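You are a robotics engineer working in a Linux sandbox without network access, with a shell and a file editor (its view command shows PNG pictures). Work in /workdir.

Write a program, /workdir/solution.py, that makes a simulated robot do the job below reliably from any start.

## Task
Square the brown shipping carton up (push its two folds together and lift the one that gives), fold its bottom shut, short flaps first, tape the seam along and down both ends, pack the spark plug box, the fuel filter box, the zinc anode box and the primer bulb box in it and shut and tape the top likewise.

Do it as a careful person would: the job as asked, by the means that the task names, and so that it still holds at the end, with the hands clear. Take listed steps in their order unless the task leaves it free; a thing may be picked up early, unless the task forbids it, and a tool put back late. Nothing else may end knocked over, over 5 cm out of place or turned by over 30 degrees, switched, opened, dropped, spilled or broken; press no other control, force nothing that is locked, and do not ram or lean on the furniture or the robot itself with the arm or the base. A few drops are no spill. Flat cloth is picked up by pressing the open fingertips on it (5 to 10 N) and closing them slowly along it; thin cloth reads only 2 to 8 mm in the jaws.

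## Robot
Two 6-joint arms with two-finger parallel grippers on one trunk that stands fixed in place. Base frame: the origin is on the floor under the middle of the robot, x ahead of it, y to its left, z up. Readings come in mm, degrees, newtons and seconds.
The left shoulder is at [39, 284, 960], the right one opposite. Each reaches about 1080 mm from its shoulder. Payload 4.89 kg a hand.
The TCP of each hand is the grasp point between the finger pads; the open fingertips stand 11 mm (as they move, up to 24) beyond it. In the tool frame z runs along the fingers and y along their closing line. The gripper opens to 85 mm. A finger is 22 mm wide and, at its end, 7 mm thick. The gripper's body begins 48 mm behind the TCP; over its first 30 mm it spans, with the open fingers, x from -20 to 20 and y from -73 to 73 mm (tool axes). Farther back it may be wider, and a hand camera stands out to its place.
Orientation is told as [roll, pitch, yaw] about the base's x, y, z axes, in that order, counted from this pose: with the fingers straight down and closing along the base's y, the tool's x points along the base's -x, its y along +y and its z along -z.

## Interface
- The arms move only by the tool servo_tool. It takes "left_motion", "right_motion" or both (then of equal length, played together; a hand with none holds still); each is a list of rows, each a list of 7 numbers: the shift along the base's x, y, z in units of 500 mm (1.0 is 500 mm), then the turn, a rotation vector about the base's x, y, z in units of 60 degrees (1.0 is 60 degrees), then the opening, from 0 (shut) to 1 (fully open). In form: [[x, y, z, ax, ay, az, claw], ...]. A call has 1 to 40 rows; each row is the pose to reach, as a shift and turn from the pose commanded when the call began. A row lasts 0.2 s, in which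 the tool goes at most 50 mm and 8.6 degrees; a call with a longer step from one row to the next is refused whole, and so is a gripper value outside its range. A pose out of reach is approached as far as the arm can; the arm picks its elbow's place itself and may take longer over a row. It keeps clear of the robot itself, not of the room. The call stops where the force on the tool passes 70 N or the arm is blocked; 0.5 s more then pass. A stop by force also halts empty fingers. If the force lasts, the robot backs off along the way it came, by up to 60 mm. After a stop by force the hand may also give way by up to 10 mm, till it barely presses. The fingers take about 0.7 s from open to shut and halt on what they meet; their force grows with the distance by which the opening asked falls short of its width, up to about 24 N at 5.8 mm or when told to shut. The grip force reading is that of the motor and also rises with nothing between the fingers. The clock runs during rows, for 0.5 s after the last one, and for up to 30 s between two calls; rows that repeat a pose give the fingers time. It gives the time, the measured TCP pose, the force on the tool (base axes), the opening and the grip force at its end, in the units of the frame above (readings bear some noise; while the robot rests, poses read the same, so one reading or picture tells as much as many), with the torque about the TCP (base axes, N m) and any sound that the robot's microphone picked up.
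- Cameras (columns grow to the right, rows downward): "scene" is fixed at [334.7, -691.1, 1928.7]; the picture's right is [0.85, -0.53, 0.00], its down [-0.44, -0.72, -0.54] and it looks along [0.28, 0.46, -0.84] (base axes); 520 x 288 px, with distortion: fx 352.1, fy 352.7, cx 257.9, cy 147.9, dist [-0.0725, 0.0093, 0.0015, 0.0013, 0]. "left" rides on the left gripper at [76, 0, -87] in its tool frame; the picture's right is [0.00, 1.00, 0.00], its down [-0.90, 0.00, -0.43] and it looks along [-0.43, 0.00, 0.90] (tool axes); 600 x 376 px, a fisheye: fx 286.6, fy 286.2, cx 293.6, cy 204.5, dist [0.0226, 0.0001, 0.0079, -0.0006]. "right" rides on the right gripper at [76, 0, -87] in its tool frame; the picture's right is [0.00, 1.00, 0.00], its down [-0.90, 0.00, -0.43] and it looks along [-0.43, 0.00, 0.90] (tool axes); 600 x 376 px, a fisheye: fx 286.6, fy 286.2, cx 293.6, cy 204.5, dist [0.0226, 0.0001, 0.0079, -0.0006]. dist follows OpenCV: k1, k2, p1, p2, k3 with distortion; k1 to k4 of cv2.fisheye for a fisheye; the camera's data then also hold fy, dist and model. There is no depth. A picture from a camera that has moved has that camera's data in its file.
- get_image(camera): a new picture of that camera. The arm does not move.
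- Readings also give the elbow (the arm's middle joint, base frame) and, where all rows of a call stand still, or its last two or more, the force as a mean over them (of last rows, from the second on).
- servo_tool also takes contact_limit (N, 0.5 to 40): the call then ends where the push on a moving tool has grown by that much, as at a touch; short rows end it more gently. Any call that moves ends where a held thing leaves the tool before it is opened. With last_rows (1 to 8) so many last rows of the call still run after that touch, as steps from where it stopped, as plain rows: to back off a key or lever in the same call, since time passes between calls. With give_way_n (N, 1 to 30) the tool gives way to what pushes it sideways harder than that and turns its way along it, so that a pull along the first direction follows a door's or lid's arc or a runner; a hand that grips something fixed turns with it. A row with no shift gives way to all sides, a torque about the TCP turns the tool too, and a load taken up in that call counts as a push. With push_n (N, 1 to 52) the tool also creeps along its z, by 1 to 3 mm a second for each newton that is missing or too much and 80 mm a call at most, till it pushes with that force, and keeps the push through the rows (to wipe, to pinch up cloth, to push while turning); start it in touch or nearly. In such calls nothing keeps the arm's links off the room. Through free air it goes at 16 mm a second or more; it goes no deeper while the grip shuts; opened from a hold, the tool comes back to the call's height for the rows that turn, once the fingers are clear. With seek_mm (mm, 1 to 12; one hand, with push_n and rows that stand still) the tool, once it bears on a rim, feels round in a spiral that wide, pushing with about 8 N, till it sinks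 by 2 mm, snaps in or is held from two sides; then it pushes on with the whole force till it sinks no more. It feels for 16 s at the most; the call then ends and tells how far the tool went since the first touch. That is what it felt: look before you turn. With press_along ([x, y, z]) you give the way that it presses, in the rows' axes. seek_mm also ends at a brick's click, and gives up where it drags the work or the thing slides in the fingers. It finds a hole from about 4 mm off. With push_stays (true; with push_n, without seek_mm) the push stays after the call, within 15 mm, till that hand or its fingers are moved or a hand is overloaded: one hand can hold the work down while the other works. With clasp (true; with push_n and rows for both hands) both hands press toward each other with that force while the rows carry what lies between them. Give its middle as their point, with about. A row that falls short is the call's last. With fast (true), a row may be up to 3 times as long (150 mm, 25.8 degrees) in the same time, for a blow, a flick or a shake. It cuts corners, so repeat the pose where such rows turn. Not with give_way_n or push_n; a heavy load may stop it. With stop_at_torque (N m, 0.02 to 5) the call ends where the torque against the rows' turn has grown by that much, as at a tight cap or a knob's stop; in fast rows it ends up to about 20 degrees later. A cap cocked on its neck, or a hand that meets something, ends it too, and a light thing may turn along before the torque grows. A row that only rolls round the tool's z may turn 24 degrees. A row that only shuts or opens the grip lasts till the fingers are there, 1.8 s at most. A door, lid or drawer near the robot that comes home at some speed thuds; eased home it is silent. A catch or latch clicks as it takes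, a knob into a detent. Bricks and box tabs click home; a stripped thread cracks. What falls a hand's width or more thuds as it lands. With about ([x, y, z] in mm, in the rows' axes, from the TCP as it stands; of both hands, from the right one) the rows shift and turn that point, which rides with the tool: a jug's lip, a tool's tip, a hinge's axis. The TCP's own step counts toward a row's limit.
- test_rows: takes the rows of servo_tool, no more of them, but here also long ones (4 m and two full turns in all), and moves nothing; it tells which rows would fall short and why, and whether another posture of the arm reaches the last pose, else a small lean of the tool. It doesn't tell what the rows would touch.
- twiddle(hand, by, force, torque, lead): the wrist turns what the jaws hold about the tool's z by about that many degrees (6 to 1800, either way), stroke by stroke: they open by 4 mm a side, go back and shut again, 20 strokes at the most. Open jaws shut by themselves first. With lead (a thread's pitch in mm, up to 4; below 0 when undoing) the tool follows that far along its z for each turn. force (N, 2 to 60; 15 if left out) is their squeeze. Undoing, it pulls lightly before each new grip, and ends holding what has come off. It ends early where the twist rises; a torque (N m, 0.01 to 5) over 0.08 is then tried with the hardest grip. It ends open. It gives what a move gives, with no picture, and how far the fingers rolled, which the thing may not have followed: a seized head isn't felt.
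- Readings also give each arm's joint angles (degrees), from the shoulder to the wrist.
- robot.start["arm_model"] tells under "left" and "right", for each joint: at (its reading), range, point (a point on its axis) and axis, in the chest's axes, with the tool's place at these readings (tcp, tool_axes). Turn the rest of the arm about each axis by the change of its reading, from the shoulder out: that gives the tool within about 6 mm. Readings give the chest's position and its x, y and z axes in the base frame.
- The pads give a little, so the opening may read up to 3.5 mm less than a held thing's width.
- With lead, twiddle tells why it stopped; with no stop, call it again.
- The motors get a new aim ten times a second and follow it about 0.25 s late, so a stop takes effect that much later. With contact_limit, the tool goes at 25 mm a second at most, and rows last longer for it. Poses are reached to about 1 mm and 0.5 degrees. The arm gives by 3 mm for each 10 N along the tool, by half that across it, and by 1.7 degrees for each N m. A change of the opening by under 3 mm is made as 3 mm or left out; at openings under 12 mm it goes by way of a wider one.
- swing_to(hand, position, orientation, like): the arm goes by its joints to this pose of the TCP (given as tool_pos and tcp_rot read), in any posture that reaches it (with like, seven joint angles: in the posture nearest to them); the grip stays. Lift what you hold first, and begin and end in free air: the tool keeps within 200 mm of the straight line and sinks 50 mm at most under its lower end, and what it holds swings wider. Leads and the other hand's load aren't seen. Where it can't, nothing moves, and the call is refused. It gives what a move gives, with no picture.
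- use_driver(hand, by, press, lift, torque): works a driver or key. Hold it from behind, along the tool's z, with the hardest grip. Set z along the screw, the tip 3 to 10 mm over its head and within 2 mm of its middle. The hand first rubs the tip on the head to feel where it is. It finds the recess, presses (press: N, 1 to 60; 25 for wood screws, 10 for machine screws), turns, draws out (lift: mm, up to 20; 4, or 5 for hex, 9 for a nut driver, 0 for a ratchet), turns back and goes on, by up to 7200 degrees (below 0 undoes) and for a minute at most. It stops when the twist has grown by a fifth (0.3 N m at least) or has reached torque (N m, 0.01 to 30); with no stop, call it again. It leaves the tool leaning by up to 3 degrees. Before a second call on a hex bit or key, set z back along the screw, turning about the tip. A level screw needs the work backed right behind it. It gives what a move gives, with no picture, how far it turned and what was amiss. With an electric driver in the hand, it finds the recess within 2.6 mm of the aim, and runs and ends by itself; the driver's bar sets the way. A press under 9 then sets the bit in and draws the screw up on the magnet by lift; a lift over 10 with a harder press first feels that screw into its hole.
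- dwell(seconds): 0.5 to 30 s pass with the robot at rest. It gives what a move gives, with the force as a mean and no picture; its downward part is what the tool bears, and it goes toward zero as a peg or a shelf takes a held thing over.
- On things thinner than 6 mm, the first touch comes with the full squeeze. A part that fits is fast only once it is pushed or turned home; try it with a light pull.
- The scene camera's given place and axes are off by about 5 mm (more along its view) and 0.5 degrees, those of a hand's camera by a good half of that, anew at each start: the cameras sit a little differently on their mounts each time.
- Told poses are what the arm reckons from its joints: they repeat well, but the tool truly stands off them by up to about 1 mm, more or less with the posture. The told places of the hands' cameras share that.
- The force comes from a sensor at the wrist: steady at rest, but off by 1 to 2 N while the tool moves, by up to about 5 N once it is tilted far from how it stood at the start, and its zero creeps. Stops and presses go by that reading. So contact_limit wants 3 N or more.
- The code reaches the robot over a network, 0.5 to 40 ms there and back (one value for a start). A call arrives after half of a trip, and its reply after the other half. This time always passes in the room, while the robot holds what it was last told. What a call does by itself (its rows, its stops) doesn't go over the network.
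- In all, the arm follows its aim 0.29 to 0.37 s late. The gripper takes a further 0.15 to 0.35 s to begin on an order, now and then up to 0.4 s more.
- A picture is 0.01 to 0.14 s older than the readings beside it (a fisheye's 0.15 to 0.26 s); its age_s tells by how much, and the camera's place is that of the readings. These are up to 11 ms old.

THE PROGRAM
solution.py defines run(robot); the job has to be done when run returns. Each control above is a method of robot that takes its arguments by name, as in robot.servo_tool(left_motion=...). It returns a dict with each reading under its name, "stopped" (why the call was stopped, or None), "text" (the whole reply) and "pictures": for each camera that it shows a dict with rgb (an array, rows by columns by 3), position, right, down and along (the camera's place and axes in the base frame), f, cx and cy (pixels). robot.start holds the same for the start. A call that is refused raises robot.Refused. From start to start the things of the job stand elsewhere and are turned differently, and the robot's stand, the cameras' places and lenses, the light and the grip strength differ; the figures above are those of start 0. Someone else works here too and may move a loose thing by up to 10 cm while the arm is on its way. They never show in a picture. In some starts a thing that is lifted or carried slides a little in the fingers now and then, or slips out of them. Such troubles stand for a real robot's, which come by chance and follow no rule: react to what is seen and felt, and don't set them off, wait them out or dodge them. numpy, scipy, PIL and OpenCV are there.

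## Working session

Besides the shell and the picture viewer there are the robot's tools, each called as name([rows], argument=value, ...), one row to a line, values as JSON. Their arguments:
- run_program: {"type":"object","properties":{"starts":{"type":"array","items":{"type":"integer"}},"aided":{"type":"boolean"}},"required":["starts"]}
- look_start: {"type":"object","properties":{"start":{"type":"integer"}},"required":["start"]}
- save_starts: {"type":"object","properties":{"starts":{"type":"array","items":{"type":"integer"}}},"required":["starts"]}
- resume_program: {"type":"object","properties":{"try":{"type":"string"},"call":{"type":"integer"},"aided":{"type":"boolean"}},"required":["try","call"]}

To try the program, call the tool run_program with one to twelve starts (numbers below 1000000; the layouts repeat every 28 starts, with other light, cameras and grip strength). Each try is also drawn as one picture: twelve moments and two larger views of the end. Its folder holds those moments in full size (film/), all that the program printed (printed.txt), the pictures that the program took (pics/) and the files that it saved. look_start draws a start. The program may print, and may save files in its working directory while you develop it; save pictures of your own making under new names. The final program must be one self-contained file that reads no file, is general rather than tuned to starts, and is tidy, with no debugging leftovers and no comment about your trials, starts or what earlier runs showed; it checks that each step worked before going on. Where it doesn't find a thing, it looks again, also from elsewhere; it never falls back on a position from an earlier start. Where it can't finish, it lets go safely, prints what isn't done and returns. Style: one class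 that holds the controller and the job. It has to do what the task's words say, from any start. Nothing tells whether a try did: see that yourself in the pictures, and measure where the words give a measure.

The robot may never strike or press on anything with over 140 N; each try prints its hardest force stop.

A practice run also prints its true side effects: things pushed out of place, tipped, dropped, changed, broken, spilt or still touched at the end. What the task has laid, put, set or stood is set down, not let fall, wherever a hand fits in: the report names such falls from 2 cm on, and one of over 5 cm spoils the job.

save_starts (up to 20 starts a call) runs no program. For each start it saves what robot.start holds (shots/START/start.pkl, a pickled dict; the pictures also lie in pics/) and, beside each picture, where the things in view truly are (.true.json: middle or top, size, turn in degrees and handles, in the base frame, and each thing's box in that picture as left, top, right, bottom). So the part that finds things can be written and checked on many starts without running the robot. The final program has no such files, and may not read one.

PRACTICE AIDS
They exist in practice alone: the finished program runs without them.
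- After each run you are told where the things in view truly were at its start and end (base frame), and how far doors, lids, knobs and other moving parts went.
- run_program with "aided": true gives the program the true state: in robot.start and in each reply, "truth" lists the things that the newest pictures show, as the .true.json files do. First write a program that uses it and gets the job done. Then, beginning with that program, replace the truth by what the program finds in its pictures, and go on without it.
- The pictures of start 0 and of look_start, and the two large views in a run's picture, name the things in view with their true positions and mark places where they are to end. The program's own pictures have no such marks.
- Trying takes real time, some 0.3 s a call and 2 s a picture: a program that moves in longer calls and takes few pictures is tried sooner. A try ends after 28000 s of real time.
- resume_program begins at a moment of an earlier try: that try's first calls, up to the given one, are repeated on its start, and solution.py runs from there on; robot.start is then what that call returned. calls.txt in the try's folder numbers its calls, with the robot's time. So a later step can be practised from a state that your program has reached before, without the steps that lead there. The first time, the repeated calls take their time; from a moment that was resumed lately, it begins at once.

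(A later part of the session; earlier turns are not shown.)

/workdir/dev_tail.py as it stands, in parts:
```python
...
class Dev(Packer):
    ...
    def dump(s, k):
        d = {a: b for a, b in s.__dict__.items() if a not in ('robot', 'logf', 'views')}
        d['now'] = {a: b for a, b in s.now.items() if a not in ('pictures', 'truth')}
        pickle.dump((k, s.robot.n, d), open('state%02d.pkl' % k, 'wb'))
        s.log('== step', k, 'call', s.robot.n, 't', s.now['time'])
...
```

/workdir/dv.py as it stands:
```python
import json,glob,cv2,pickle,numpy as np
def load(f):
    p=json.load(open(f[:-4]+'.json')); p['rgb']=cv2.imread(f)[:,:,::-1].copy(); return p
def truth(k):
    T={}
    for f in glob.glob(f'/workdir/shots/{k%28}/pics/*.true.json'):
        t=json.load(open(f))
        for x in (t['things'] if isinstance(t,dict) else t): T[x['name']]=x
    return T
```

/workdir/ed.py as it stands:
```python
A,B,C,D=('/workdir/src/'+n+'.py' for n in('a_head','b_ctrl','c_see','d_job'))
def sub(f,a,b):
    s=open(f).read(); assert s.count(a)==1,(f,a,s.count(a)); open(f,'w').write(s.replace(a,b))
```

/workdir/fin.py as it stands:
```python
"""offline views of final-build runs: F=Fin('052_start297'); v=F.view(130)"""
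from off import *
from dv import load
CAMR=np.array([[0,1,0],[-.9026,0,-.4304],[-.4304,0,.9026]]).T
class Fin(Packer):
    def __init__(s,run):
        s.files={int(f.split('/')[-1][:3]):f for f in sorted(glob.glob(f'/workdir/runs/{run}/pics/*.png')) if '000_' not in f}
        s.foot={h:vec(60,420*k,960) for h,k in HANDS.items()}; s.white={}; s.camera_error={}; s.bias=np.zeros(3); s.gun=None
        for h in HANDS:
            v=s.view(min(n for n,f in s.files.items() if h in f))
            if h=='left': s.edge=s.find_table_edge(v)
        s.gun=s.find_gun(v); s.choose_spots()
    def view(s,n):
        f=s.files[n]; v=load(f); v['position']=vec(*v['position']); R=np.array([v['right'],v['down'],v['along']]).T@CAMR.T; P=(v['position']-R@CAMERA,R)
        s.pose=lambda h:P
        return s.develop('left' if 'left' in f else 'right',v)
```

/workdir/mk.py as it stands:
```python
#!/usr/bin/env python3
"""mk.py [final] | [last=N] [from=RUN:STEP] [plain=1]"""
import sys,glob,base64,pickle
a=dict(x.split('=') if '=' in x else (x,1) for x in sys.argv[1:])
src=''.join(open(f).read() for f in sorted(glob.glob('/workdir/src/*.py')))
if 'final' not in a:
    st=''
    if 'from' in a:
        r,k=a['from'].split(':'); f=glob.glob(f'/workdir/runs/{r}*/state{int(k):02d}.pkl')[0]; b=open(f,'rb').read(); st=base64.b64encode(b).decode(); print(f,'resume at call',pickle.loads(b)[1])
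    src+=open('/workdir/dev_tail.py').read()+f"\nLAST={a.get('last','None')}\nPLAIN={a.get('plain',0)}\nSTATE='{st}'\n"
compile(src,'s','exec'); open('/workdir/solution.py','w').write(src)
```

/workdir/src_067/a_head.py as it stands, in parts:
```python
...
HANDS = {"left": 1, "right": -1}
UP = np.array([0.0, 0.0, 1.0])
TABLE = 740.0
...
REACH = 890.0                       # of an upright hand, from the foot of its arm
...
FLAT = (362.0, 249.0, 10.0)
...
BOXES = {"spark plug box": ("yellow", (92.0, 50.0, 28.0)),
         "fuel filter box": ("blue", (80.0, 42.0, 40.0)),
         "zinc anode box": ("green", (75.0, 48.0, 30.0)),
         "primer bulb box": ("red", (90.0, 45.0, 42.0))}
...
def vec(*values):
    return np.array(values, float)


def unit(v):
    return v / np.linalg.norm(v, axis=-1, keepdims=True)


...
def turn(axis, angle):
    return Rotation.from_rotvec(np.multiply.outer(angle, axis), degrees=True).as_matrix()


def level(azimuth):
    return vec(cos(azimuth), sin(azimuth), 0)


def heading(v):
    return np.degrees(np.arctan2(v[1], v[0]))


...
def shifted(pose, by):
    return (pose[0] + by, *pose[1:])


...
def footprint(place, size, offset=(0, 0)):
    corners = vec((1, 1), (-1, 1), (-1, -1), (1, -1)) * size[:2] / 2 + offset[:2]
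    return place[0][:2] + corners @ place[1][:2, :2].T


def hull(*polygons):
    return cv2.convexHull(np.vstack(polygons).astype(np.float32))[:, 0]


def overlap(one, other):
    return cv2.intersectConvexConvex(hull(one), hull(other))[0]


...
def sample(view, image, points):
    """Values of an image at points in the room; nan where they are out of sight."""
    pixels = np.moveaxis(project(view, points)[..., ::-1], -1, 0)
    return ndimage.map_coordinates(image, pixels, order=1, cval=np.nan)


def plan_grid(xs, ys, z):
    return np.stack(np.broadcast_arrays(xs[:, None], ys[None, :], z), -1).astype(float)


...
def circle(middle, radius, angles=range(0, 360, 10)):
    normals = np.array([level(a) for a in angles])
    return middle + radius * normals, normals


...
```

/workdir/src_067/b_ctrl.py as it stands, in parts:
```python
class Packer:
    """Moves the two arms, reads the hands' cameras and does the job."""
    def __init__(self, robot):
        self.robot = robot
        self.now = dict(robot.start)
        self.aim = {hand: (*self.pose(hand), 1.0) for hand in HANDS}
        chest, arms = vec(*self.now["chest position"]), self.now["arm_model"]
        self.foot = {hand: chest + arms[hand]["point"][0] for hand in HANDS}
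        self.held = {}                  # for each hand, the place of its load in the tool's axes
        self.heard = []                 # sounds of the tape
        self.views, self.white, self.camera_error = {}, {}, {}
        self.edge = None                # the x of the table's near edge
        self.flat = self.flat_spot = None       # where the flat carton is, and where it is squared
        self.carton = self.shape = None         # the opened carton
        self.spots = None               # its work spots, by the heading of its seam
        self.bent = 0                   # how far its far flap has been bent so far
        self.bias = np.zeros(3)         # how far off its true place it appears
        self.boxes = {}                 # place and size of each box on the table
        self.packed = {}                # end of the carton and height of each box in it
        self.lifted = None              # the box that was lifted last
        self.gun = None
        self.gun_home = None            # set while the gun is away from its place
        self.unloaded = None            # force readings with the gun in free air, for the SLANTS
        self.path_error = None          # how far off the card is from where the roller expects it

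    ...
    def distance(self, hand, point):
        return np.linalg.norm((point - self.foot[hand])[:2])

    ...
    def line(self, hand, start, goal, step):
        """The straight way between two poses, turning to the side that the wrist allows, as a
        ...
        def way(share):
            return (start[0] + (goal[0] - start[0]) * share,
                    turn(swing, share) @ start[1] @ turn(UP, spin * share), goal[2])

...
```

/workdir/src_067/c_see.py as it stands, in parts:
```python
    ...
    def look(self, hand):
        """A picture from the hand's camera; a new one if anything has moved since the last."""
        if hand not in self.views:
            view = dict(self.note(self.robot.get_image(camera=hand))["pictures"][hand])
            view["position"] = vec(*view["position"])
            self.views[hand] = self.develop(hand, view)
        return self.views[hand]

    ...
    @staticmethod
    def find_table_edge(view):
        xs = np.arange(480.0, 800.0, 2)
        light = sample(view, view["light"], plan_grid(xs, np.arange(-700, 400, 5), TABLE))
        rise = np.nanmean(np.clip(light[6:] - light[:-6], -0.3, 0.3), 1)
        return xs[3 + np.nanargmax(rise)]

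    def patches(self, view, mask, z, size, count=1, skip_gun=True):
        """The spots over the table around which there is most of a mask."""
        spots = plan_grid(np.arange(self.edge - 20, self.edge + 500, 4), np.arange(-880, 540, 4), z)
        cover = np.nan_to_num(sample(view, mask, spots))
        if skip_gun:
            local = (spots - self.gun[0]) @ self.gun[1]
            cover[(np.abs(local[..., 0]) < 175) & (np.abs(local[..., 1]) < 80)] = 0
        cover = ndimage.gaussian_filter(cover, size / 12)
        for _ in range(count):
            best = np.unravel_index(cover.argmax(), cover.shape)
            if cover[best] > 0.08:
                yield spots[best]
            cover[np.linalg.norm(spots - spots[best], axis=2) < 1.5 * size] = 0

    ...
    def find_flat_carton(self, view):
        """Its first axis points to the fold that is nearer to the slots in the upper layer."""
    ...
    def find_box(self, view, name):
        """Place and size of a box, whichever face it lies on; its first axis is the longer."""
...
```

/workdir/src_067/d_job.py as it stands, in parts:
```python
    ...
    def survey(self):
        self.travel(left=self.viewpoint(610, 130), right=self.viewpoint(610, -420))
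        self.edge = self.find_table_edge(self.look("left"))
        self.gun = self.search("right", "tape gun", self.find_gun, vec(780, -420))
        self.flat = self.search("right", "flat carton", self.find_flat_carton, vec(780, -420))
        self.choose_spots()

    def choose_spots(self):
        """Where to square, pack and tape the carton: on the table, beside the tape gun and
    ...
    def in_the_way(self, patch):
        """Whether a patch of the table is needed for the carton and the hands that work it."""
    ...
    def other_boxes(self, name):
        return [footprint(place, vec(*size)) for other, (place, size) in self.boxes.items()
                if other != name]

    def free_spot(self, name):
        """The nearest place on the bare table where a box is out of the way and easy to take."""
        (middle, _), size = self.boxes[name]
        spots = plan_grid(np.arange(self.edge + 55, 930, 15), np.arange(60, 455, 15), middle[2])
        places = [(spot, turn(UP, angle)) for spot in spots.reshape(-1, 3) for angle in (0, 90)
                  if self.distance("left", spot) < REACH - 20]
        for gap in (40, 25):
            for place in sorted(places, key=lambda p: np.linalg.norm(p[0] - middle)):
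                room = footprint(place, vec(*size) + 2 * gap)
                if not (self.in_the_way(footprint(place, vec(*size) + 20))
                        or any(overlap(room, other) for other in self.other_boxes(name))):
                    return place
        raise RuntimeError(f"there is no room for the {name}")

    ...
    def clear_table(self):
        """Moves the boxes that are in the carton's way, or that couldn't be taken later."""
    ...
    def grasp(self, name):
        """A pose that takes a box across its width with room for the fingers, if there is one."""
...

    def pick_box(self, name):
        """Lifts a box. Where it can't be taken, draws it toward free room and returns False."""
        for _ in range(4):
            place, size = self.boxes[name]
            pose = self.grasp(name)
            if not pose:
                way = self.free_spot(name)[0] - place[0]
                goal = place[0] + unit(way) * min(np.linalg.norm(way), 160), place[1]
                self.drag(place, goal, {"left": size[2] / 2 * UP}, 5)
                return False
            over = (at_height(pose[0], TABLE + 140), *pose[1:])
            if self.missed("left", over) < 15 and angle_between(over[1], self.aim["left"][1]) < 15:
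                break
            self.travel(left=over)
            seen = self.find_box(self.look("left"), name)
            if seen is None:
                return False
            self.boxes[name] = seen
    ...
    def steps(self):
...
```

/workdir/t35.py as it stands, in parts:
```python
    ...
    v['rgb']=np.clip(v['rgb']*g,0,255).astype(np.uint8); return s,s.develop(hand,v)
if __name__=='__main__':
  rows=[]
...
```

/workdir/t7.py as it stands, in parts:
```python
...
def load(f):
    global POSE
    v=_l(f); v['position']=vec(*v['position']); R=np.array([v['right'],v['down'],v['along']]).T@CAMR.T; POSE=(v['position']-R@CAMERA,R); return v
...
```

```bash
cd /workdir && cat > t40.py <<'E'
from fin import *
import os
seen={}
for d in sorted(glob.glob('runs/06[789]_start*')+glob.glob('runs/062_start*')+glob.glob('runs/059_start*')+glob.glob('runs/052_start*')):
    seen.setdefault(int(d.split('start')[1])%28,[]).append(os.path.basename(d))
L=pickle.load(open('layouts.pkl','rb'))
def ends(view,edge):
    ys=np.arange(760.,380,-2)
    light=sample(view,view['light'],plan_grid(edge+np.arange(30,300,5),ys,TABLE)).T
    rise=np.nanmean(np.clip(light[6:]-light[:-6],-.3,.3),1)
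    k=np.nanargmax(rise); r=rise.copy(); r[max(k-10,0):k+10]=0
    return int(ys[3+k]),round(float(rise[k]),2),round(float(np.nanmax(r)),2),int(ys[3+np.nanargmax(r)])
for k in sorted(seen):
    out=[]
    for run in seen[k]:
        F=Fin(run); v=F.view(min(n for n,f in F.files.items() if 'left' in f))
        out.append(ends(v,F.edge))
    print(k,out); L[k]['end']=np.median([o[0] for o in out])
pickle.dump(L,open('layouts.pkl','wb'))
E
python t40.py 2>&1 | tail -30
```

```text
0 [(528, 0.3, 0.14, 626), (530, 0.3, 0.13, 628)]
1 [(632, 0.3, 0.16, 722), (634, 0.3, 0.14, 722), (632, 0.3, 0.1, 718)]
2 [(580, 0.3, 0.13, 674), (582, 0.3, 0.11, 674), (580, 0.3, 0.13, 674), (582, 0.3, 0.12, 676)]
3 [(578, 0.3, 0.11, 668), (584, 0.3, 0.12, 676), (586, 0.3, 0.12, 680)]
4 [(480, 0.3, 0.06, 582), (480, 0.3, 0.07, 580), (480, 0.3, 0.04, 580)]
5 [(480, 0.3, 0.06, 582), (486, 0.3, 0.06, 590), (484, 0.3, 0.1, 586)]
6 [(532, 0.3, 0.05, 628), (528, 0.3, 0.07, 624), (532, 0.3, 0.07, 628)]
7 [(530, 0.3, 0.12, 628), (536, 0.3, 0.12, 634)]
8 [(536, 0.3, 0.14, 634), (532, 0.3, 0.12, 630)]
9 [(536, 0.3, 0.05, 632), (532, 0.3, 0.06, 630)]
10 [(684, 0.3, 0.01, 396), (680, 0.3, 0.05, 754), (682, 0.3, 0.01, 398), (680, 0.3, 0.06, 754)]
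11 [(682, 0.3, 0.04, 404), (684, 0.3, 0.04, 406), (684, 0.3, 0.05, 408)]
12 [(534, 0.3, 0.12, 632), (532, 0.3, 0.08, 630), (530, 0.3, 0.11, 628)]
13 [(486, 0.3, 0.04, 588), (480, 0.3, 0.09, 582)]
14 [(482, 0.3, 0.04, 582), (480, 0.3, 0.05, 582), (484, 0.3, 0.03, 586)]
15 [(630, 0.3, 0.11, 716), (634, 0.3, 0.12, 722), (630, 0.3, 0.1, 718)]
16 [(532, 0.3, 0.14, 628), (530, 0.3, 0.12, 626), (532, 0.3, 0.13, 630)]
17 [(578, 0.3, 0.1, 670), (582, 0.3, 0.12, 676), (578, 0.3, 0.11, 670)]
18 [(586, 0.3, 0.09, 680), (582, 0.3, 0.09, 674), (586, 0.3, 0.12, 680)]
19 [(530, 0.3, 0.11, 628), (528, 0.3, 0.08, 624), (534, 0.3, 0.13, 634), (530, 0.3, 0.09, 626)]
20 [(682, 0.3, 0.02, 754), (684, 0.3, 0.01, 754)]
21 [(582, 0.3, 0.08, 674), (584, 0.3, 0.09, 678)]
22 [(680, 0.3, 0.02, 754), (680, 0.3, 0.06, 754)]
23 [(632, 0.3, 0.14, 720), (638, 0.3, 0.15, 728)]
24 [(534, 0.3, 0.12, 632), (534, 0.3, 0.13, 632)]
25 [(580, 0.3, 0.16, 672), (580, 0.3, 0.16, 674)]
26 [(530, 0.3, 0.1, 628)]
27 [(682, 0.3, 0.01, 754)]
```

```bash
cd /workdir && cat > t41.py <<'E'
"""offline stress of clear_table"""
from off import *
import json,sys,collections
L=pickle.load(open('layouts.pkl','rb'))
B0={}
for k in range(28):
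    T={}
    for st in (k,k+112):
        for f in glob.glob(f'shots/{st}/pics/*.true.json'):
            for t in json.load(open(f))['things']: T.setdefault(t['name'],t)
    B0[k]={n:((vec(*T[n]['centre']),turn(UP,T[n]['yaw'])),BOXES[n][1]) for n in BOXES}
class Sim(Packer):
    def __init__(s,k,rng,mix=False):
        s.rng=rng; s.foot={h:vec(60,420*q,960) for h,q in HANDS.items()}
        l=L[k]; s.edge=l['edge']+rng.uniform(-3,3); s.end=l['end']+rng.uniform(-3,3); s.gun=l['gun']; s.flat=l['flat']; s.carton=None; s.packed={}; s.boxes={}
        s.true=dict(B0[k]); s.choose_spots(); s.n=0; s.when=rng.integers(0,4,2 if mix else 1); s.drags=0; s.mix=mix
        if mix:
            for n in BOXES: s.shove(n)
    def shove(s,n):
        for _ in range(50):
            (m,a),size=s.true[n]; p=(m+level(s.rng.uniform(0,360))*s.rng.uniform(30,100),turn(UP,s.rng.uniform(-30,30))@a)
            if p[0][0]>s.edge+40 and p[0][1]<s.end-45 and not any(overlap(footprint(p,vec(*size)+10),footprint(q,vec(*z))) for o,(q,z) in s.true.items() if o!=n) and not overlap(footprint(p,vec(*size)),footprint(s.flat,vec(*FLAT))):
                s.true[n]=(p,size); return
    def travel(s,**k): pass
    def parked(s,h): pass
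    def find_boxes(s):
        for n,((m,a),size) in s.true.items(): s.boxes[n]=((m+s.rng.normal(0,1.5,3)*(1,1,0),a),size)
    def drag(s,start,goal,c,f):
        n=[n for n in s.boxes if s.boxes[n][0] is start][0]; s.drags+=1
        s.true[n]=((goal[0]+s.rng.normal(0,5,3)*(1,1,0),turn(UP,s.rng.normal(0,8))@goal[1]),s.true[n][1])
        s.hit+=any(overlap(hull(footprint(start,vec(*s.true[n][1])),footprint(goal,vec(*s.true[n][1]))),footprint(q,vec(*z)))>300 for o,(q,z) in s.true.items() if o!=n)
    hit=0
    def pick_box(s,n):
        s.n+=1
        if s.n-1 in s.when:
            s.shove(n if s.rng.random()<.5 else s.rng.choice(list(BOXES))); s.find_boxes()
        if not s.grasp(n): return Packer.pick_box(s,n)
        return True
    def put_box(s,n,place): s.true[n]=((place[0]+s.rng.normal(0,2,3)*(1,1,0),place[1]),s.true[n][1])
if __name__=='__main__':
    N=int(sys.argv[1]); ks=[int(x) for x in sys.argv[3].split(',')] if len(sys.argv)>3 else range(28)
    for k in ks:
        c=collections.Counter(); ns=[]; hit=0
        for i in range(N):
            s=Sim(k,np.random.default_rng(1000*k+i),int(sys.argv[2]))
            try: s.clear_table(); c['ok']+=1
            except RuntimeError as e: c[str(e)[:16]]+=1
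            ns.append(s.n); hit+=s.hit>0
        print(k,int(L[k]['edge']),int(L[k]['end']),dict(c),'moves',np.mean(ns).round(1),max(ns),'hit',hit,flush=True)
E
time python t41.py 12 0
```

```text
0 580 529 {'ok': 12} moves 4.8 5 hit 4
1 578 632 {'ok': 12} moves 4.2 5 hit 1
2 628 581 {'ok': 12} moves 2.2 4 hit 2
3 628 584 {'ok': 12} moves 3.1 4 hit 1
4 624 480 {'ok': 12} moves 4.8 6 hit 11
5 576 484 {'ok': 12} moves 3.0 3 hit 0
6 672 532 {'ok': 12} moves 5.2 7 hit 3
7 578 533 {'ok': 12} moves 3.5 4 hit 1
8 580 534 {'ok': 12} moves 4.5 6 hit 3
9 726 534 {'ok': 12} moves 6.4 8 hit 9
10 580 681 {'ok': 12} moves 2.5 4 hit 1
11 626 684 {'ok': 12} moves 2.2 3 hit 0
12 630 532 {'ok': 12} moves 4.5 6 hit 0
13 576 483 {'ok': 12} moves 4.8 6 hit 6
14 630 482 {'ok': 12} moves 3.2 4 hit 1
15 626 630 {'ok': 12} moves 3.0 4 hit 2
16 578 532 {'ok': 12} moves 4.7 6 hit 6
17 630 578 {'ok': 12} moves 3.1 4 hit 1
18 678 586 {'ok': 12} moves 3.1 4 hit 0
19 576 530 {'ok': 12} moves 2.0 2 hit 0
20 580 683 {'ok': 12} moves 4.1 5 hit 1
21 674 583 {'ok': 12} moves 5.1 6 hit 2
22 626 680 {'ok': 12} moves 2.1 3 hit 0
23 580 635 {'ok': 12} moves 3.2 4 hit 2
24 626 534 {'ok': 12} moves 4.5 7 hit 9
25 574 580 {'ok': 12} moves 3.0 3 hit 0
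26 576 530 {'ok': 12} moves 3.3 4 hit 1
27 626 682 {'ok': 12} moves 4.0 4 hit 0
real	2m1.205s
user	2m1.180s
sys	0m0.086s
```

```bash
cd /workdir && (python t41.py 60 1 21,6 > o1.txt & python t41.py 60 1 9,18,4 > o2.txt; wait); cat o1.txt o2.txt; cat > t42.py <<'E'
from t41 import *
F=None
s=Sim(21,np.random.default_rng(0)); s.when=[]
for n,(x,y,a) in zip(BOXES,[(733,390,90),(839,307,-163),(883,405,0),(986,220,133)]):
    s.true[n]=((vec(x,y,s.true[n][0][0][2]),turn(UP,a)),s.true[n][1])
try: s.clear_table(); print('ok',s.n,{n:(p[0][0][:2].round(),round(heading(p[0][1][:,0]))) for n,p in s.true.items()})
except RuntimeError as e: print(e)
print(s.spots,s.flat_spot[0])
E
python t42.py
```

```text
21 674 583 {'ok': 60} moves 4.7 7 hit 28
6 672 532 {'ok': 60} moves 6.3 11 hit 49
9 726 534 {'ok': 57, 'there is no room': 3} moves 6.1 10 hit 39
18 678 586 {'ok': 60} moves 3.5 6 hit 19
4 624 480 {'ok': 60} moves 5.0 7 hit 31
ok 2 {'spark plug box': (array([733., 390.]), 90), 'fuel filter box': (array([839., 307.]), -163), 'zinc anode box': (array([883., 405.]), 0), 'primer bulb box': (array([894., 210.]), 90)}
{91.0: array([ 758.8, -101.2,  740. ]), 135.0: array([ 758.8, -115. ,  740. ])} [ 789.8 -126.9  745. ]
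```

```bash
cd /workdir && cat > t43.py <<'E'
from fin import *
F=Fin('069_start7021'); F.boxes={}; F.packed={}; F.carton=None
vr=F.view(3); F.flat=F.find_flat_carton(vr); print(F.edge,F.flat[0],F.flat_spot[0],F.spots)
v=F.view(94)
for n in BOXES: F.boxes[n]=F.find_box(v,n); print(n,F.boxes[n][0][0],heading(F.boxes[n][0][1][:,0]).round())
try: print(F.free_spot('primer bulb box'))
except RuntimeError as e: print(e)
im=np.full((700,700,3),255,np.uint8)
P=lambda q:np.array([(600-q[:,1]),(1150-q[:,0])]).T.astype(np.int32)
for x in np.arange(650,1100,5):
    for y in np.arange(-100,600,5):
        if F.in_the_way(footprint((vec(x,y,0),np.eye(3)),vec(1,1))): cv2.circle(im,tuple(P(vec((x,y)))[0].tolist()),1,(0,0,255),-1)
        if F.distance('left',vec(x,y,0))>REACH-20: cv2.circle(im,tuple(P(vec((x,y)))[0].tolist()),1,(255,200,0),-1)
for n,(p,s) in F.boxes.items(): cv2.polylines(im,[P(footprint(p,vec(*s)))],True,(0,0,0),2)
cv2.line(im,(0,int(1150-F.edge)),(700,int(1150-F.edge)),(0,128,0),1)
cv2.imwrite('o.png',im)
E
python t43.py
```

```text
678.0 [ 820.9 -228.6  745. ] [ 793.  -123.6  745. ] {91.0: array([762. , -97.2, 740. ]), 135.0: array([ 762., -115.,  740.])}
spark plug box [732.3 390.5 754. ] 1.0
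fuel filter box [839.5 308.8 760. ] 19.0
zinc anode box [883.  405.9 755. ] 1.0
primer bulb box [985.5 221.4 761. ] 133.0
there is no room for the primer bulb box
```

View /workdir/o.png

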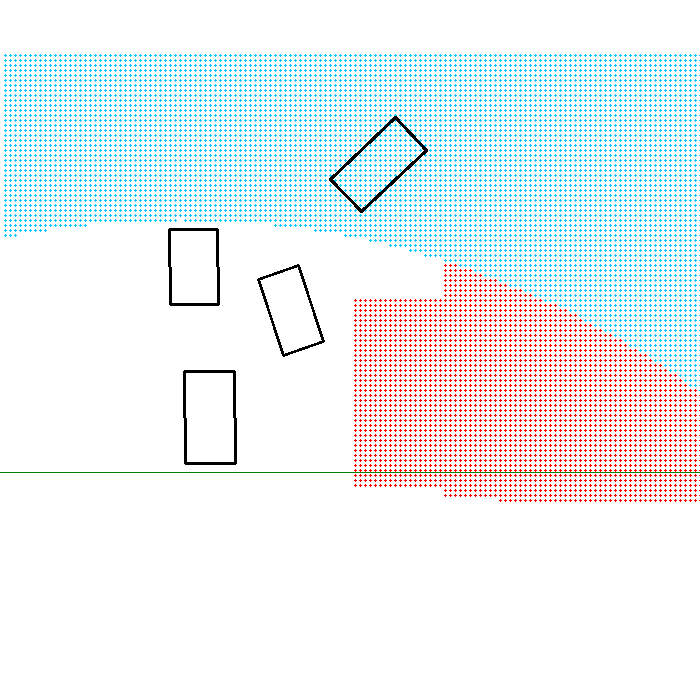

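```bash
cd /workdir && python - <<'E'
from ed import *
sub(C,'''    def find_table_edge(view):
        xs = np.arange(480.0, 800.0, 2)
        light = sample(view, view["light"], plan_grid(xs, np.arange(-700, 400, 5), TABLE))
        rise = np.nanmean(np.clip(light[6:] - light[:-6], -0.3, 0.3), 1)
        return xs[3 + np.nanargmax(rise)]
''','''    def find_table(view):
        """The x of the table's near edge and the y of its left end."""
        def border(steps, grid):
            light = sample(view, view["light"], grid)
            rise = np.nanmean(np.clip(light[6:] - light[:-6], -0.3, 0.3), 1)
            return steps[3 + np.nanargmax(rise)]

        xs, ys = np.arange(480.0, 800.0, 2), np.arange(760.0, 380.0, -2)
        edge = border(xs, plan_grid(xs, np.arange(-700, 400, 5), TABLE))
        return edge, border(ys, plan_grid(edge + np.arange(30, 300, 5), ys, TABLE).swapaxes(0, 1))
''')
sub(C,'''        spots = plan_grid(np.arange(self.edge - 20, self.edge + 500, 4), np.arange(-880, 540, 4), z)
''','''        spots = plan_grid(self.edge + np.arange(-20, 500, 4), np.arange(-880, self.end + 20, 4), z)
''')
sub(B,'''        self.edge = None                # the x of the table's near edge
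''','''        self.edge = self.end = None     # the table's near edge and its left end
''')
sub(D,'''        self.edge = self.find_table_edge(self.look("left"))
''','''        self.edge, self.end = self.find_table(self.look("left"))
''')
sub(D,'''        spots = plan_grid(np.arange(self.edge + 55, 930, 15), np.arange(60, 455, 15), middle[2])
        places = [(spot, turn(UP, angle)) for spot in spots.reshape(-1, 3) for angle in (0, 90)
                  if self.distance("left", spot) < REACH - 20]
        for gap in (40, 25):
            for place in sorted(places, key=lambda p: np.linalg.norm(p[0] - middle)):
                room = footprint(place, vec(*size) + 2 * gap)
                if not (self.in_the_way(footprint(place, vec(*size) + 20))
                        or any(overlap(room, other) for other in self.other_boxes(name))):
                    return place
''','''        spots = plan_grid(np.arange(self.edge + 55, 930, 15), np.arange(60, 545, 15), middle[2])
        places = [(spot, turn(UP, angle)) for spot in spots.reshape(-1, 3) for angle in (0, 90)
                  if self.distance("left", spot) < REACH - 20]
        for gaps in ((40, 40), (25, 25), (8, 25)):
            for place in sorted(places, key=lambda p: np.linalg.norm(p[0] - middle)):
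                room = footprint(place, vec(*size[:2]) + 2 * vec(*gaps))
                patch = footprint(place, vec(*size) + 20)
                if not (patch[:, 1].max() > self.end
                        or any(overlap(room, other) for other in self.other_boxes(name))
                        or self.in_the_way(patch)):
                    return place
''')
E
sed -i "s/s.edge=s.find_table_edge(v)/s.edge,s.end=s.find_table(v)/" fin.py; sed -i "s/s.bias=np.zeros(3)$/s.bias=np.zeros(3); s.end=520/" off.py; grep -n "find_table_edge\|\.edge" *.py | grep -v "^final_\|^solution\|^t[0-9]" | cut -c1-170; awk 'length>100' src/*.py; python t43.py; (python t41.py 80 1 21,6,13 > o1.txt & python t41.py 80 1 9,4,14 > o2.txt; wait); cat o1.txt o2.txt
```

```text
dev_tail.py:36:        pickle.dump((dict(view), s.pose(hand), s.held, s.carton, s.shape, s.gun, s.edge, s.white, s.camera_error, dict(s.truth)), open('v%03d.pkl' % s.robo
dry.py:26:        Packer.__init__(s,R); s.reset(); s.edge=600
exp_tail.py:6:    print('edge', s.edge, 'home', t())
exp_tail.py:7:    s.carton = vec(s.edge + 84, -115, 865), turn(UP, ASKEW)
exp_tail.py:10:            s.gun_home = s.gun; g = vec(s.edge + 200, -540, 769), turn(UP, -30); s.slide_gun(g, 22); s.gun = g; s.roll_gun_over()
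fin.py:11:            if h=='left': s.edge,s.end=s.find_table(v)
lay.py:11:    L[int(k)]=dict(edge=s.edge,gun=s.gun,flat=flat,leaf=p)
mkstate.py:7:d=dict(edge=F.edge,gun=F.gun,flat_spot=F.flat_spot,flat=F.flat_spot,spots=F.spots,shape=shape,white=F.white,camera_error=F.camera_error,
off.py:8:    s=Packer.__new__(Packer); s.pose=lambda h:pose; s.held,s.carton,s.shape,s.gun,s.edge,s.white,s.camera_error=held,carton,shape,gun,edge,white,{h:e for h,e in 
678.0 [ 820.9 -228.6  745. ] [ 793.  -123.6  745. ] {91.0: array([762. , -97.2, 740. ]), 135.0: array([ 762., -115.,  740.])}
spark plug box [732.3 390.5 754. ] 1.0
fuel filter box [839.5 308.8 760. ] 19.0
zinc anode box [883.  405.9 755. ] 1.0
primer bulb box [985.5 221.4 761. ] 133.0
(array([913., 495., 761.]), array([[1., 0., 0.],
       [0., 1., 0.],
       [0., 0., 1.]]))
21 674 583 {'ok': 80} moves 4.6 8 hit 34
6 672 532 {'ok': 80} moves 6.3 11 hit 63
13 576 483 {'ok': 80} moves 4.7 9 hit 32
9 726 534 {'ok': 80} moves 6.2 11 hit 53
4 624 480 {'ok': 80} moves 5.0 7 hit 44
14 630 482 {'ok': 80} moves 3.7 6 hit 32
```

```bash
cd /workdir && python - <<'E'
s=open('t41.py').read()
a=s.index("        s.hit+=any("); b=s.index("    hit=0")
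s=s[:a]+'''        way=goal[0]-start[0]; size=vec(*s.true[n][1]); u=unit(way); hit=False
        for t in np.arange(4,np.linalg.norm(way),4):
            front=[footprint(shifted(start,u*t),size)]; rest=[o for o in s.true if o!=n]
            while front:
                f=front.pop()
                for o in list(rest):
                    if overlap(f,footprint(s.true[o][0],vec(*s.true[o][1])))>100:
                        s.true[o]=(shifted(s.true[o][0],4*u),s.true[o][1]); rest.remove(o); front.append(footprint(s.true[o][0],vec(*s.true[o][1]))); hit=True
        s.hit+=hit
        if any(p[0][0]<s.edge+10 or p[0][1]>s.end-15 for p,_ in s.true.values()): raise RuntimeError('FALLS OFF')
'''+s[b:]
open('t41.py','w').write(s)
E
(python t41.py 50 1 21,6,13,24,16 > o1.txt & python t41.py 50 1 9,4,14,0,8 > o2.txt; wait); cat o1.txt o2.txt
```

```text
21 674 583 {'ok': 50} moves 4.9 9 hit 24
6 672 532 {'ok': 49, 'the boxes stay i': 1} moves 7.0 14 hit 42
13 576 483 {'ok': 50} moves 5.5 12 hit 26
24 626 534 {'ok': 49, 'the boxes stay i': 1} moves 4.3 14 hit 21
16 578 532 {'ok': 50} moves 4.0 10 hit 12
9 726 534 {'ok': 43, 'FALLS OFF': 4, 'the boxes stay i': 3} moves 6.7 14 hit 38
4 624 480 {'ok': 48, 'the boxes stay i': 2} moves 5.5 14 hit 26
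14 630 482 {'ok': 49, 'FALLS OFF': 1} moves 4.2 10 hit 23
0 580 529 {'ok': 49, 'the boxes stay i': 1} moves 4.4 14 hit 22
8 580 534 {'ok': 50} moves 4.3 11 hit 16
```

```bash
cd /workdir && python - <<'E'
from ed import *
sub(D,'''        """Lifts a box. Where it can't be taken, draws it toward free room and returns False."""
''','''        """Lifts a box. Where it can't be taken, draws it into the open and returns False."""
''')
sub(D,'''                way = self.free_spot(name)[0] - place[0]
                goal = place[0] + unit(way) * min(np.linalg.norm(way), 160), place[1]
                self.drag(place, goal, {"left": size[2] / 2 * UP}, 5)
''','''                self.drag(place, self.way_out(name), {"left": size[2] / 2 * UP}, 5)
''')
sub(D,'''    def pick_box(self, name):
''','''    def way_out(self, name):
        """Where to draw a box so that it comes into reach with room around it, and meets as
        little as may be on its way."""
        place, size = self.boxes[name][0], vec(*self.boxes[name][1])
        obstacles = self.other_boxes(name) + [footprint(self.carton or self.flat, vec(400, 300))]

        def trouble(goal):
            swept = hull(footprint(place, size + 10), footprint(goal, size + (20, 70, 0)))
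            return (sum(overlap(swept, obstacle) for obstacle in obstacles)
                    + 40 * max(self.distance("left", goal[0]) - REACH + 20, 0)
                    + np.linalg.norm(goal[0] - place[0]))

        goals = [shifted(place, length * level(azimuth))
                 for length in range(40, 201, 20) for azimuth in range(0, 360, 10)]
        return min((goal for goal in goals
                    if goal[0][0] > self.edge + 55 and goal[0][1] < self.end - 55), key=trouble)

    def pick_box(self, name):
''')
E
awk 'length>100' src/*.py; (python t41.py 50 1 21,6,13,24,16 > o1.txt & python t41.py 50 1 9,4,14,0,8 > o2.txt; wait); cat o1.txt o2.txt
```

```text
21 674 583 {'ok': 50} moves 5.0 7 hit 3
6 672 532 {'ok': 50} moves 6.1 8 hit 0
13 576 483 {'ok': 50} moves 5.0 7 hit 0
24 626 534 {'ok': 50} moves 4.0 7 hit 0
16 578 532 {'ok': 50} moves 4.1 7 hit 0
9 726 534 {'ok': 50} moves 6.0 7 hit 1
4 624 480 {'ok': 50} moves 4.9 7 hit 0
14 630 482 {'ok': 50} moves 3.6 5 hit 0
0 580 529 {'ok': 50} moves 4.4 7 hit 0
8 580 534 {'ok': 50} moves 4.2 6 hit 1
```

```bash
cd /workdir && (python t41.py 14 0 > o1.txt & python t41.py 14 1 > o2.txt; wait); paste o1.txt o2.txt | sed 's/moves//g' | cut -c1-150; ./mk.py final; python -c "import ast;ast.parse(open('solution.py').read())"; cp solution.py final_070.py
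```

```text
0 580 529 {'ok': 14}  5.0 6 hit 0	0 580 529 {'ok': 14}  4.4 6 hit 0
1 578 632 {'ok': 14}  4.4 6 hit 0	1 578 632 {'ok': 14}  4.1 6 hit 0
2 628 581 {'ok': 14}  2.1 3 hit 0	2 628 581 {'ok': 14}  3.4 6 hit 0
3 628 584 {'ok': 14}  3.1 4 hit 0	3 628 584 {'ok': 14}  4.3 6 hit 0
4 624 480 {'ok': 14}  5.1 6 hit 0	4 624 480 {'ok': 14}  4.8 6 hit 0
5 576 484 {'ok': 14}  3.1 4 hit 0	5 576 484 {'ok': 14}  3.4 4 hit 0
6 672 532 {'ok': 14}  5.9 7 hit 0	6 672 532 {'ok': 14}  5.4 6 hit 0
7 578 533 {'ok': 14}  4.2 5 hit 0	7 578 533 {'ok': 14}  4.8 7 hit 0
8 580 534 {'ok': 14}  5.1 6 hit 0	8 580 534 {'ok': 14}  3.9 5 hit 0
9 726 534 {'ok': 13, 'there is no room': 1}  6.1 7 hit 0	9 726 534 {'ok': 14}  6.0 7 hit 1
10 580 681 {'ok': 14}  2.4 4 hit 0	10 580 681 {'ok': 14}  2.9 5 hit 0
11 626 684 {'ok': 14}  2.3 3 hit 0	11 626 684 {'ok': 14}  2.4 3 hit 0
12 630 532 {'ok': 14}  4.9 6 hit 0	12 630 532 {'ok': 14}  4.3 7 hit 0
13 576 483 {'ok': 14}  4.9 6 hit 0	13 576 483 {'ok': 14}  4.6 7 hit 0
14 630 482 {'ok': 14}  3.3 4 hit 0	14 630 482 {'ok': 14}  3.3 5 hit 0
15 626 630 {'ok': 14}  3.8 5 hit 0	15 626 630 {'ok': 14}  3.1 4 hit 0
16 578 532 {'ok': 14}  4.8 6 hit 0	16 578 532 {'ok': 14}  4.3 7 hit 0
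17 630 578 {'ok': 14}  3.1 4 hit 1	17 630 578 {'ok': 14}  3.4 7 hit 5
18 678 586 {'ok': 14}  3.1 4 hit 0	18 678 586 {'ok': 14}  3.9 6 hit 0
19 576 530 {'ok': 14}  2.0 2 hit 0	19 576 530 {'ok': 14}  2.9 5 hit 0
20 580 683 {'ok': 14}  4.9 5 hit 0	20 580 683 {'ok': 14}  3.6 7 hit 1
21 674 583 {'ok': 14}  5.0 6 hit 0	21 674 583 {'ok': 14}  5.0 7 hit 1
22 626 680 {'ok': 14}  2.1 3 hit 0	22 626 680 {'ok': 14}  1.9 4 hit 0
23 580 635 {'ok': 14}  3.3 4 hit 0	23 580 635 {'ok': 14}  3.9 5 hit 0
24 626 534 {'ok': 14}  4.1 5 hit 0	24 626 534 {'ok': 14}  4.2 7 hit 0
25 574 580 {'ok': 14}  3.1 4 hit 0	25 574 580 {'ok': 14}  3.5 6 hit 0
26 576 530 {'ok': 14}  4.0 5 hit 0	26 576 530 {'ok': 14}  4.9 6 hit 0
27 626 682 {'ok': 14}  4.0 4 hit 0	27 626 682 {'ok': 14}  3.9 6 hit 0
```

```bash
cd /workdir && cat chk.py; cat leaf.py; python leaf.py 069 2>/dev/null
```

```text
"""montage of a final batch: bottom tape (2 ends), packed, top tape (2 ends): chk.py RUN"""
from fin import *
import sys,json
rows=[]
for d in sorted(glob.glob(f'runs/{sys.argv[1]}*/')):
    F=Fin(d[5:-1]); ns=sorted(F.files); P={n:vec(*json.load(open(F.files[n][:-3]+'json'))['position']) for n in ns}
    c=F.spots[ASKEW]+52*UP; e=level(ASKEW)
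    pairs=[(a,b) for a,b in zip(ns,ns[1:]) if b==a+1 and 'left' in F.files[a] and np.linalg.norm((P[a]-c-220*e)[:2])<40 and np.linalg.norm((P[b]-c+220*e)[:2])<40]
    bot=[p for p in pairs if P[p[0]][2]>1090][-1:]; top=[p for p in pairs if P[p[0]][2]<1090][-1:]
    pk=[n for n in ns if 'right' in F.files[n] and np.linalg.norm(P[n][:2]-F.spots[SQUARE][:2]-(-170,0))<25][-1:]
    def crop(n,pt,w):
        if n is None: return np.zeros((128,128,3),np.uint8)
        v=load(F.files[n]); v['position']=vec(*v['position']); q=project(v,pt)
        return cv2.resize(cv2.getRectSubPix(np.ascontiguousarray(v['rgb'][...,::-1]),(w,w),(float(q[0]),float(q[1]))),(128,128),interpolation=cv2.INTER_AREA)
    b=bot[0] if bot else (None,None); t=top[0] if top else (None,None)
    r=np.hstack([crop(b[0],c+90*UP+50*e,250),crop(b[1],c+90*UP-50*e,250),crop(pk[0] if pk else None,F.spots[SQUARE]+90*UP,230),crop(t[0],c+20*UP+50*e,250),crop(t[1],c+20*UP-50*e,250)])
    cv2.putText(r,d[-4:-1],(2,12),0,.45,(255,0,0),1); rows.append(r)
rows+=[rows[0]*0]*(len(rows)%2); h=len(rows)//2
cv2.imwrite('o.png',np.hstack([np.vstack(rows[:h]),np.vstack(rows[h:])]))
"""offline leaflet pose in runs: python3 leaf.py RUN..."""
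from off import *
from dv import load
import sys,os
from scipy.optimize import minimize
def face(k):
    u,t=np.meshgrid(np.arange(-204,205,k),np.arange(0.02,0.99,k/297))
    return np.stack([u,-94+t*142,t*265],-1)
def grey(v,sig):
    g=v['rgb'].astype(float); return cv2.GaussianBlur(np.log(g[...,2]+10),(0,0),sig), cv2.dilate((g.max(2)<0.3*np.percentile(g.max(2),70)).astype(np.uint8),np.ones((7,7))).astype(float)
def ld(f):
    v=load(f); v['position']=vec(*v['position']); return v
def grab(v,g,p,F):
    W=vec(p[0],p[1],740)+F@turn(UP,p[2]).T; a=sample(v,g[0],W); a[sample(v,g[1],W)>0.1]=np.nan; return a
TEX={}
for k,sig in ((24,3),(8,1)):
    vs=[ld(f'runs/059_start422/pics/{n:03d}_right.png') for n in (3,39,55)]
    TEX[k]=np.nanmean([(lambda a:a-np.nanmedian(a))(grab(v,grey(v,sig),(1073,-277,-96),face(k))) for v in vs],0)
def ncc(a,b):
    m=np.isfinite(a)&np.isfinite(b)
    if m.mean()<0.25: return -1
    a=a[m]-a[m].mean(); b=b[m]-b[m].mean(); return a@b/np.sqrt(a@a*(b@b)+1e-9)*min(1,m.mean()/0.5)**0.5
def fit(v,p0=None):
    g=grey(v,3); F=face(24)
    c=[(x,y,a) for x in range(960,1300,25) for y in range(-520,200,25) for a in (-110,-95,-80)] if p0 is None else [p0+(dx,dy,0) for dx in range(-75,76,25) for dy in range(-75,76,25)]
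    c=sorted(c,key=lambda p:-ncc(grab(v,g,p,F),TEX[24]))[:4]; best=[]
    g2=grey(v,1); F2=face(8)
    for p in c:
        p=vec(*p)
        for gg,FF,k,st in ((g,F,24,15),(g2,F2,8,5)):
            r=minimize(lambda p:-ncc(grab(v,gg,p,FF),TEX[k]),p,method='Nelder-Mead',options=dict(initial_simplex=[p,p+(st,0,0),p+(0,st,0),p+(0,0,st/3)],xatol=.5,fatol=1e-3)); p=r.x
        best.append((-r.fun,p))
    return max(best,key=lambda b:b[0])
if __name__=='__main__':
  R={}
  for a in sys.argv[1:]:
    for d in sorted(glob.glob(f'runs/{a}*/')):
        fs=[f for f in sorted(glob.glob(d+'pics/*_right.png')) if '000_' not in f]
        vs=[v for v in map(ld,fs) if v['position'][2]>1250]
        if not vs: continue
        f0,p0=max((fit(v) for v in vs[:2]),key=lambda b:b[0]); f1,p1=max((fit(v,p0) for v in vs[-3:]),key=lambda b:b[0])
        st=int(d[:-1].split('start')[1]); print(st%28,os.path.basename(d[:-1]),p0.round(),round(f0,2),'moved',(p1-p0).round(),round(f1,2),flush=True)
2 069_start422 [1074. -276.  -96.] 0.99 moved [-1. -1. -0.] 0.99
10 069_start430 [1196.  -57.  -87.] 0.86 moved [-2. -0.  1.] 0.93
1 069_start7001 [1207. -118.  -81.] 0.99 moved [-0. -1.  0.] 0.99
2 069_start7002 [1069. -277.  -96.] 0.99 moved [-2.  0.  0.] 0.98
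3 069_start7003 [1231. -175.  -75.] 0.98 moved [-1. -0.  0.] 0.99
4 069_start7004 [1230. -268.  -97.] 0.98 moved [1. 0. 1.] 0.99
5 069_start7005 [1099. -271.  -84.] 0.99 moved [ 2. -0.  0.] 0.99
6 069_start7006 [1266. -273.  -91.] 0.99 moved [-2. -1.  0.] 0.99
19 069_start7019 [1078. -400.  -88.] 0.98 moved [-0. -1. -0.] 0.97
20 069_start7020 [1162. -121.  -90.] 0.98 moved [-0.  0.  0.] 0.99
21 069_start7021 [1346.  -80.  -92.] 0.77 moved [-3.  0.  1.] 0.77
23 069_start7023 [1200. -172.  -92.] 0.99 moved [ 0. -0.  0.] 0.99
```

```bash
cd /workdir && cat > t44.py <<'E'
from t41 import *
ims=[];N=0
for i in range(int(sys.argv[1]),int(sys.argv[2])):
    F=Sim(9,np.random.default_rng(9000+i),i%2 and i>14); N+=1
    try: F.clear_table(); continue
    except RuntimeError as e: print(i,e)
    im=np.full((400,600,3),255,np.uint8)
    P=lambda q:np.array([(600-q[:,1]),(1080-q[:,0])]).T.astype(np.int32)
    for x in np.arange(700,1080,6):
        for y in np.arange(0,600,6):
            if F.in_the_way(footprint((vec(x,y,0),np.eye(3)),vec(1,1))): cv2.circle(im,tuple(P(vec((x,y)))[0].tolist()),1,(0,0,255),-1)
            if F.distance('left',vec(x,y,0))>REACH-20: cv2.circle(im,tuple(P(vec((x,y)))[0].tolist()),1,(255,200,0),-1)
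    for n,(p,s) in F.boxes.items(): cv2.polylines(im,[P(footprint(p,vec(*s)))],True,(0,0,0),2)
    cv2.line(im,(0,int(1080-F.edge)),(700,int(1080-F.edge)),(0,128,0),1); cv2.line(im,(int(600-F.end),0),(int(600-F.end),400),(0,128,0),1)
    ims.append(im)
print(len(ims),'of',N)
if ims: cv2.imwrite(sys.argv[3],np.hstack(ims[:3]))
E
(python t44.py 0 100 o.png > o1.txt & python t44.py 100 200 o2.png > o2.txt; wait); cat o1.txt o2.txt
```

```text
13 there is no room for the primer bulb box
1 of 100
0 of 100
```

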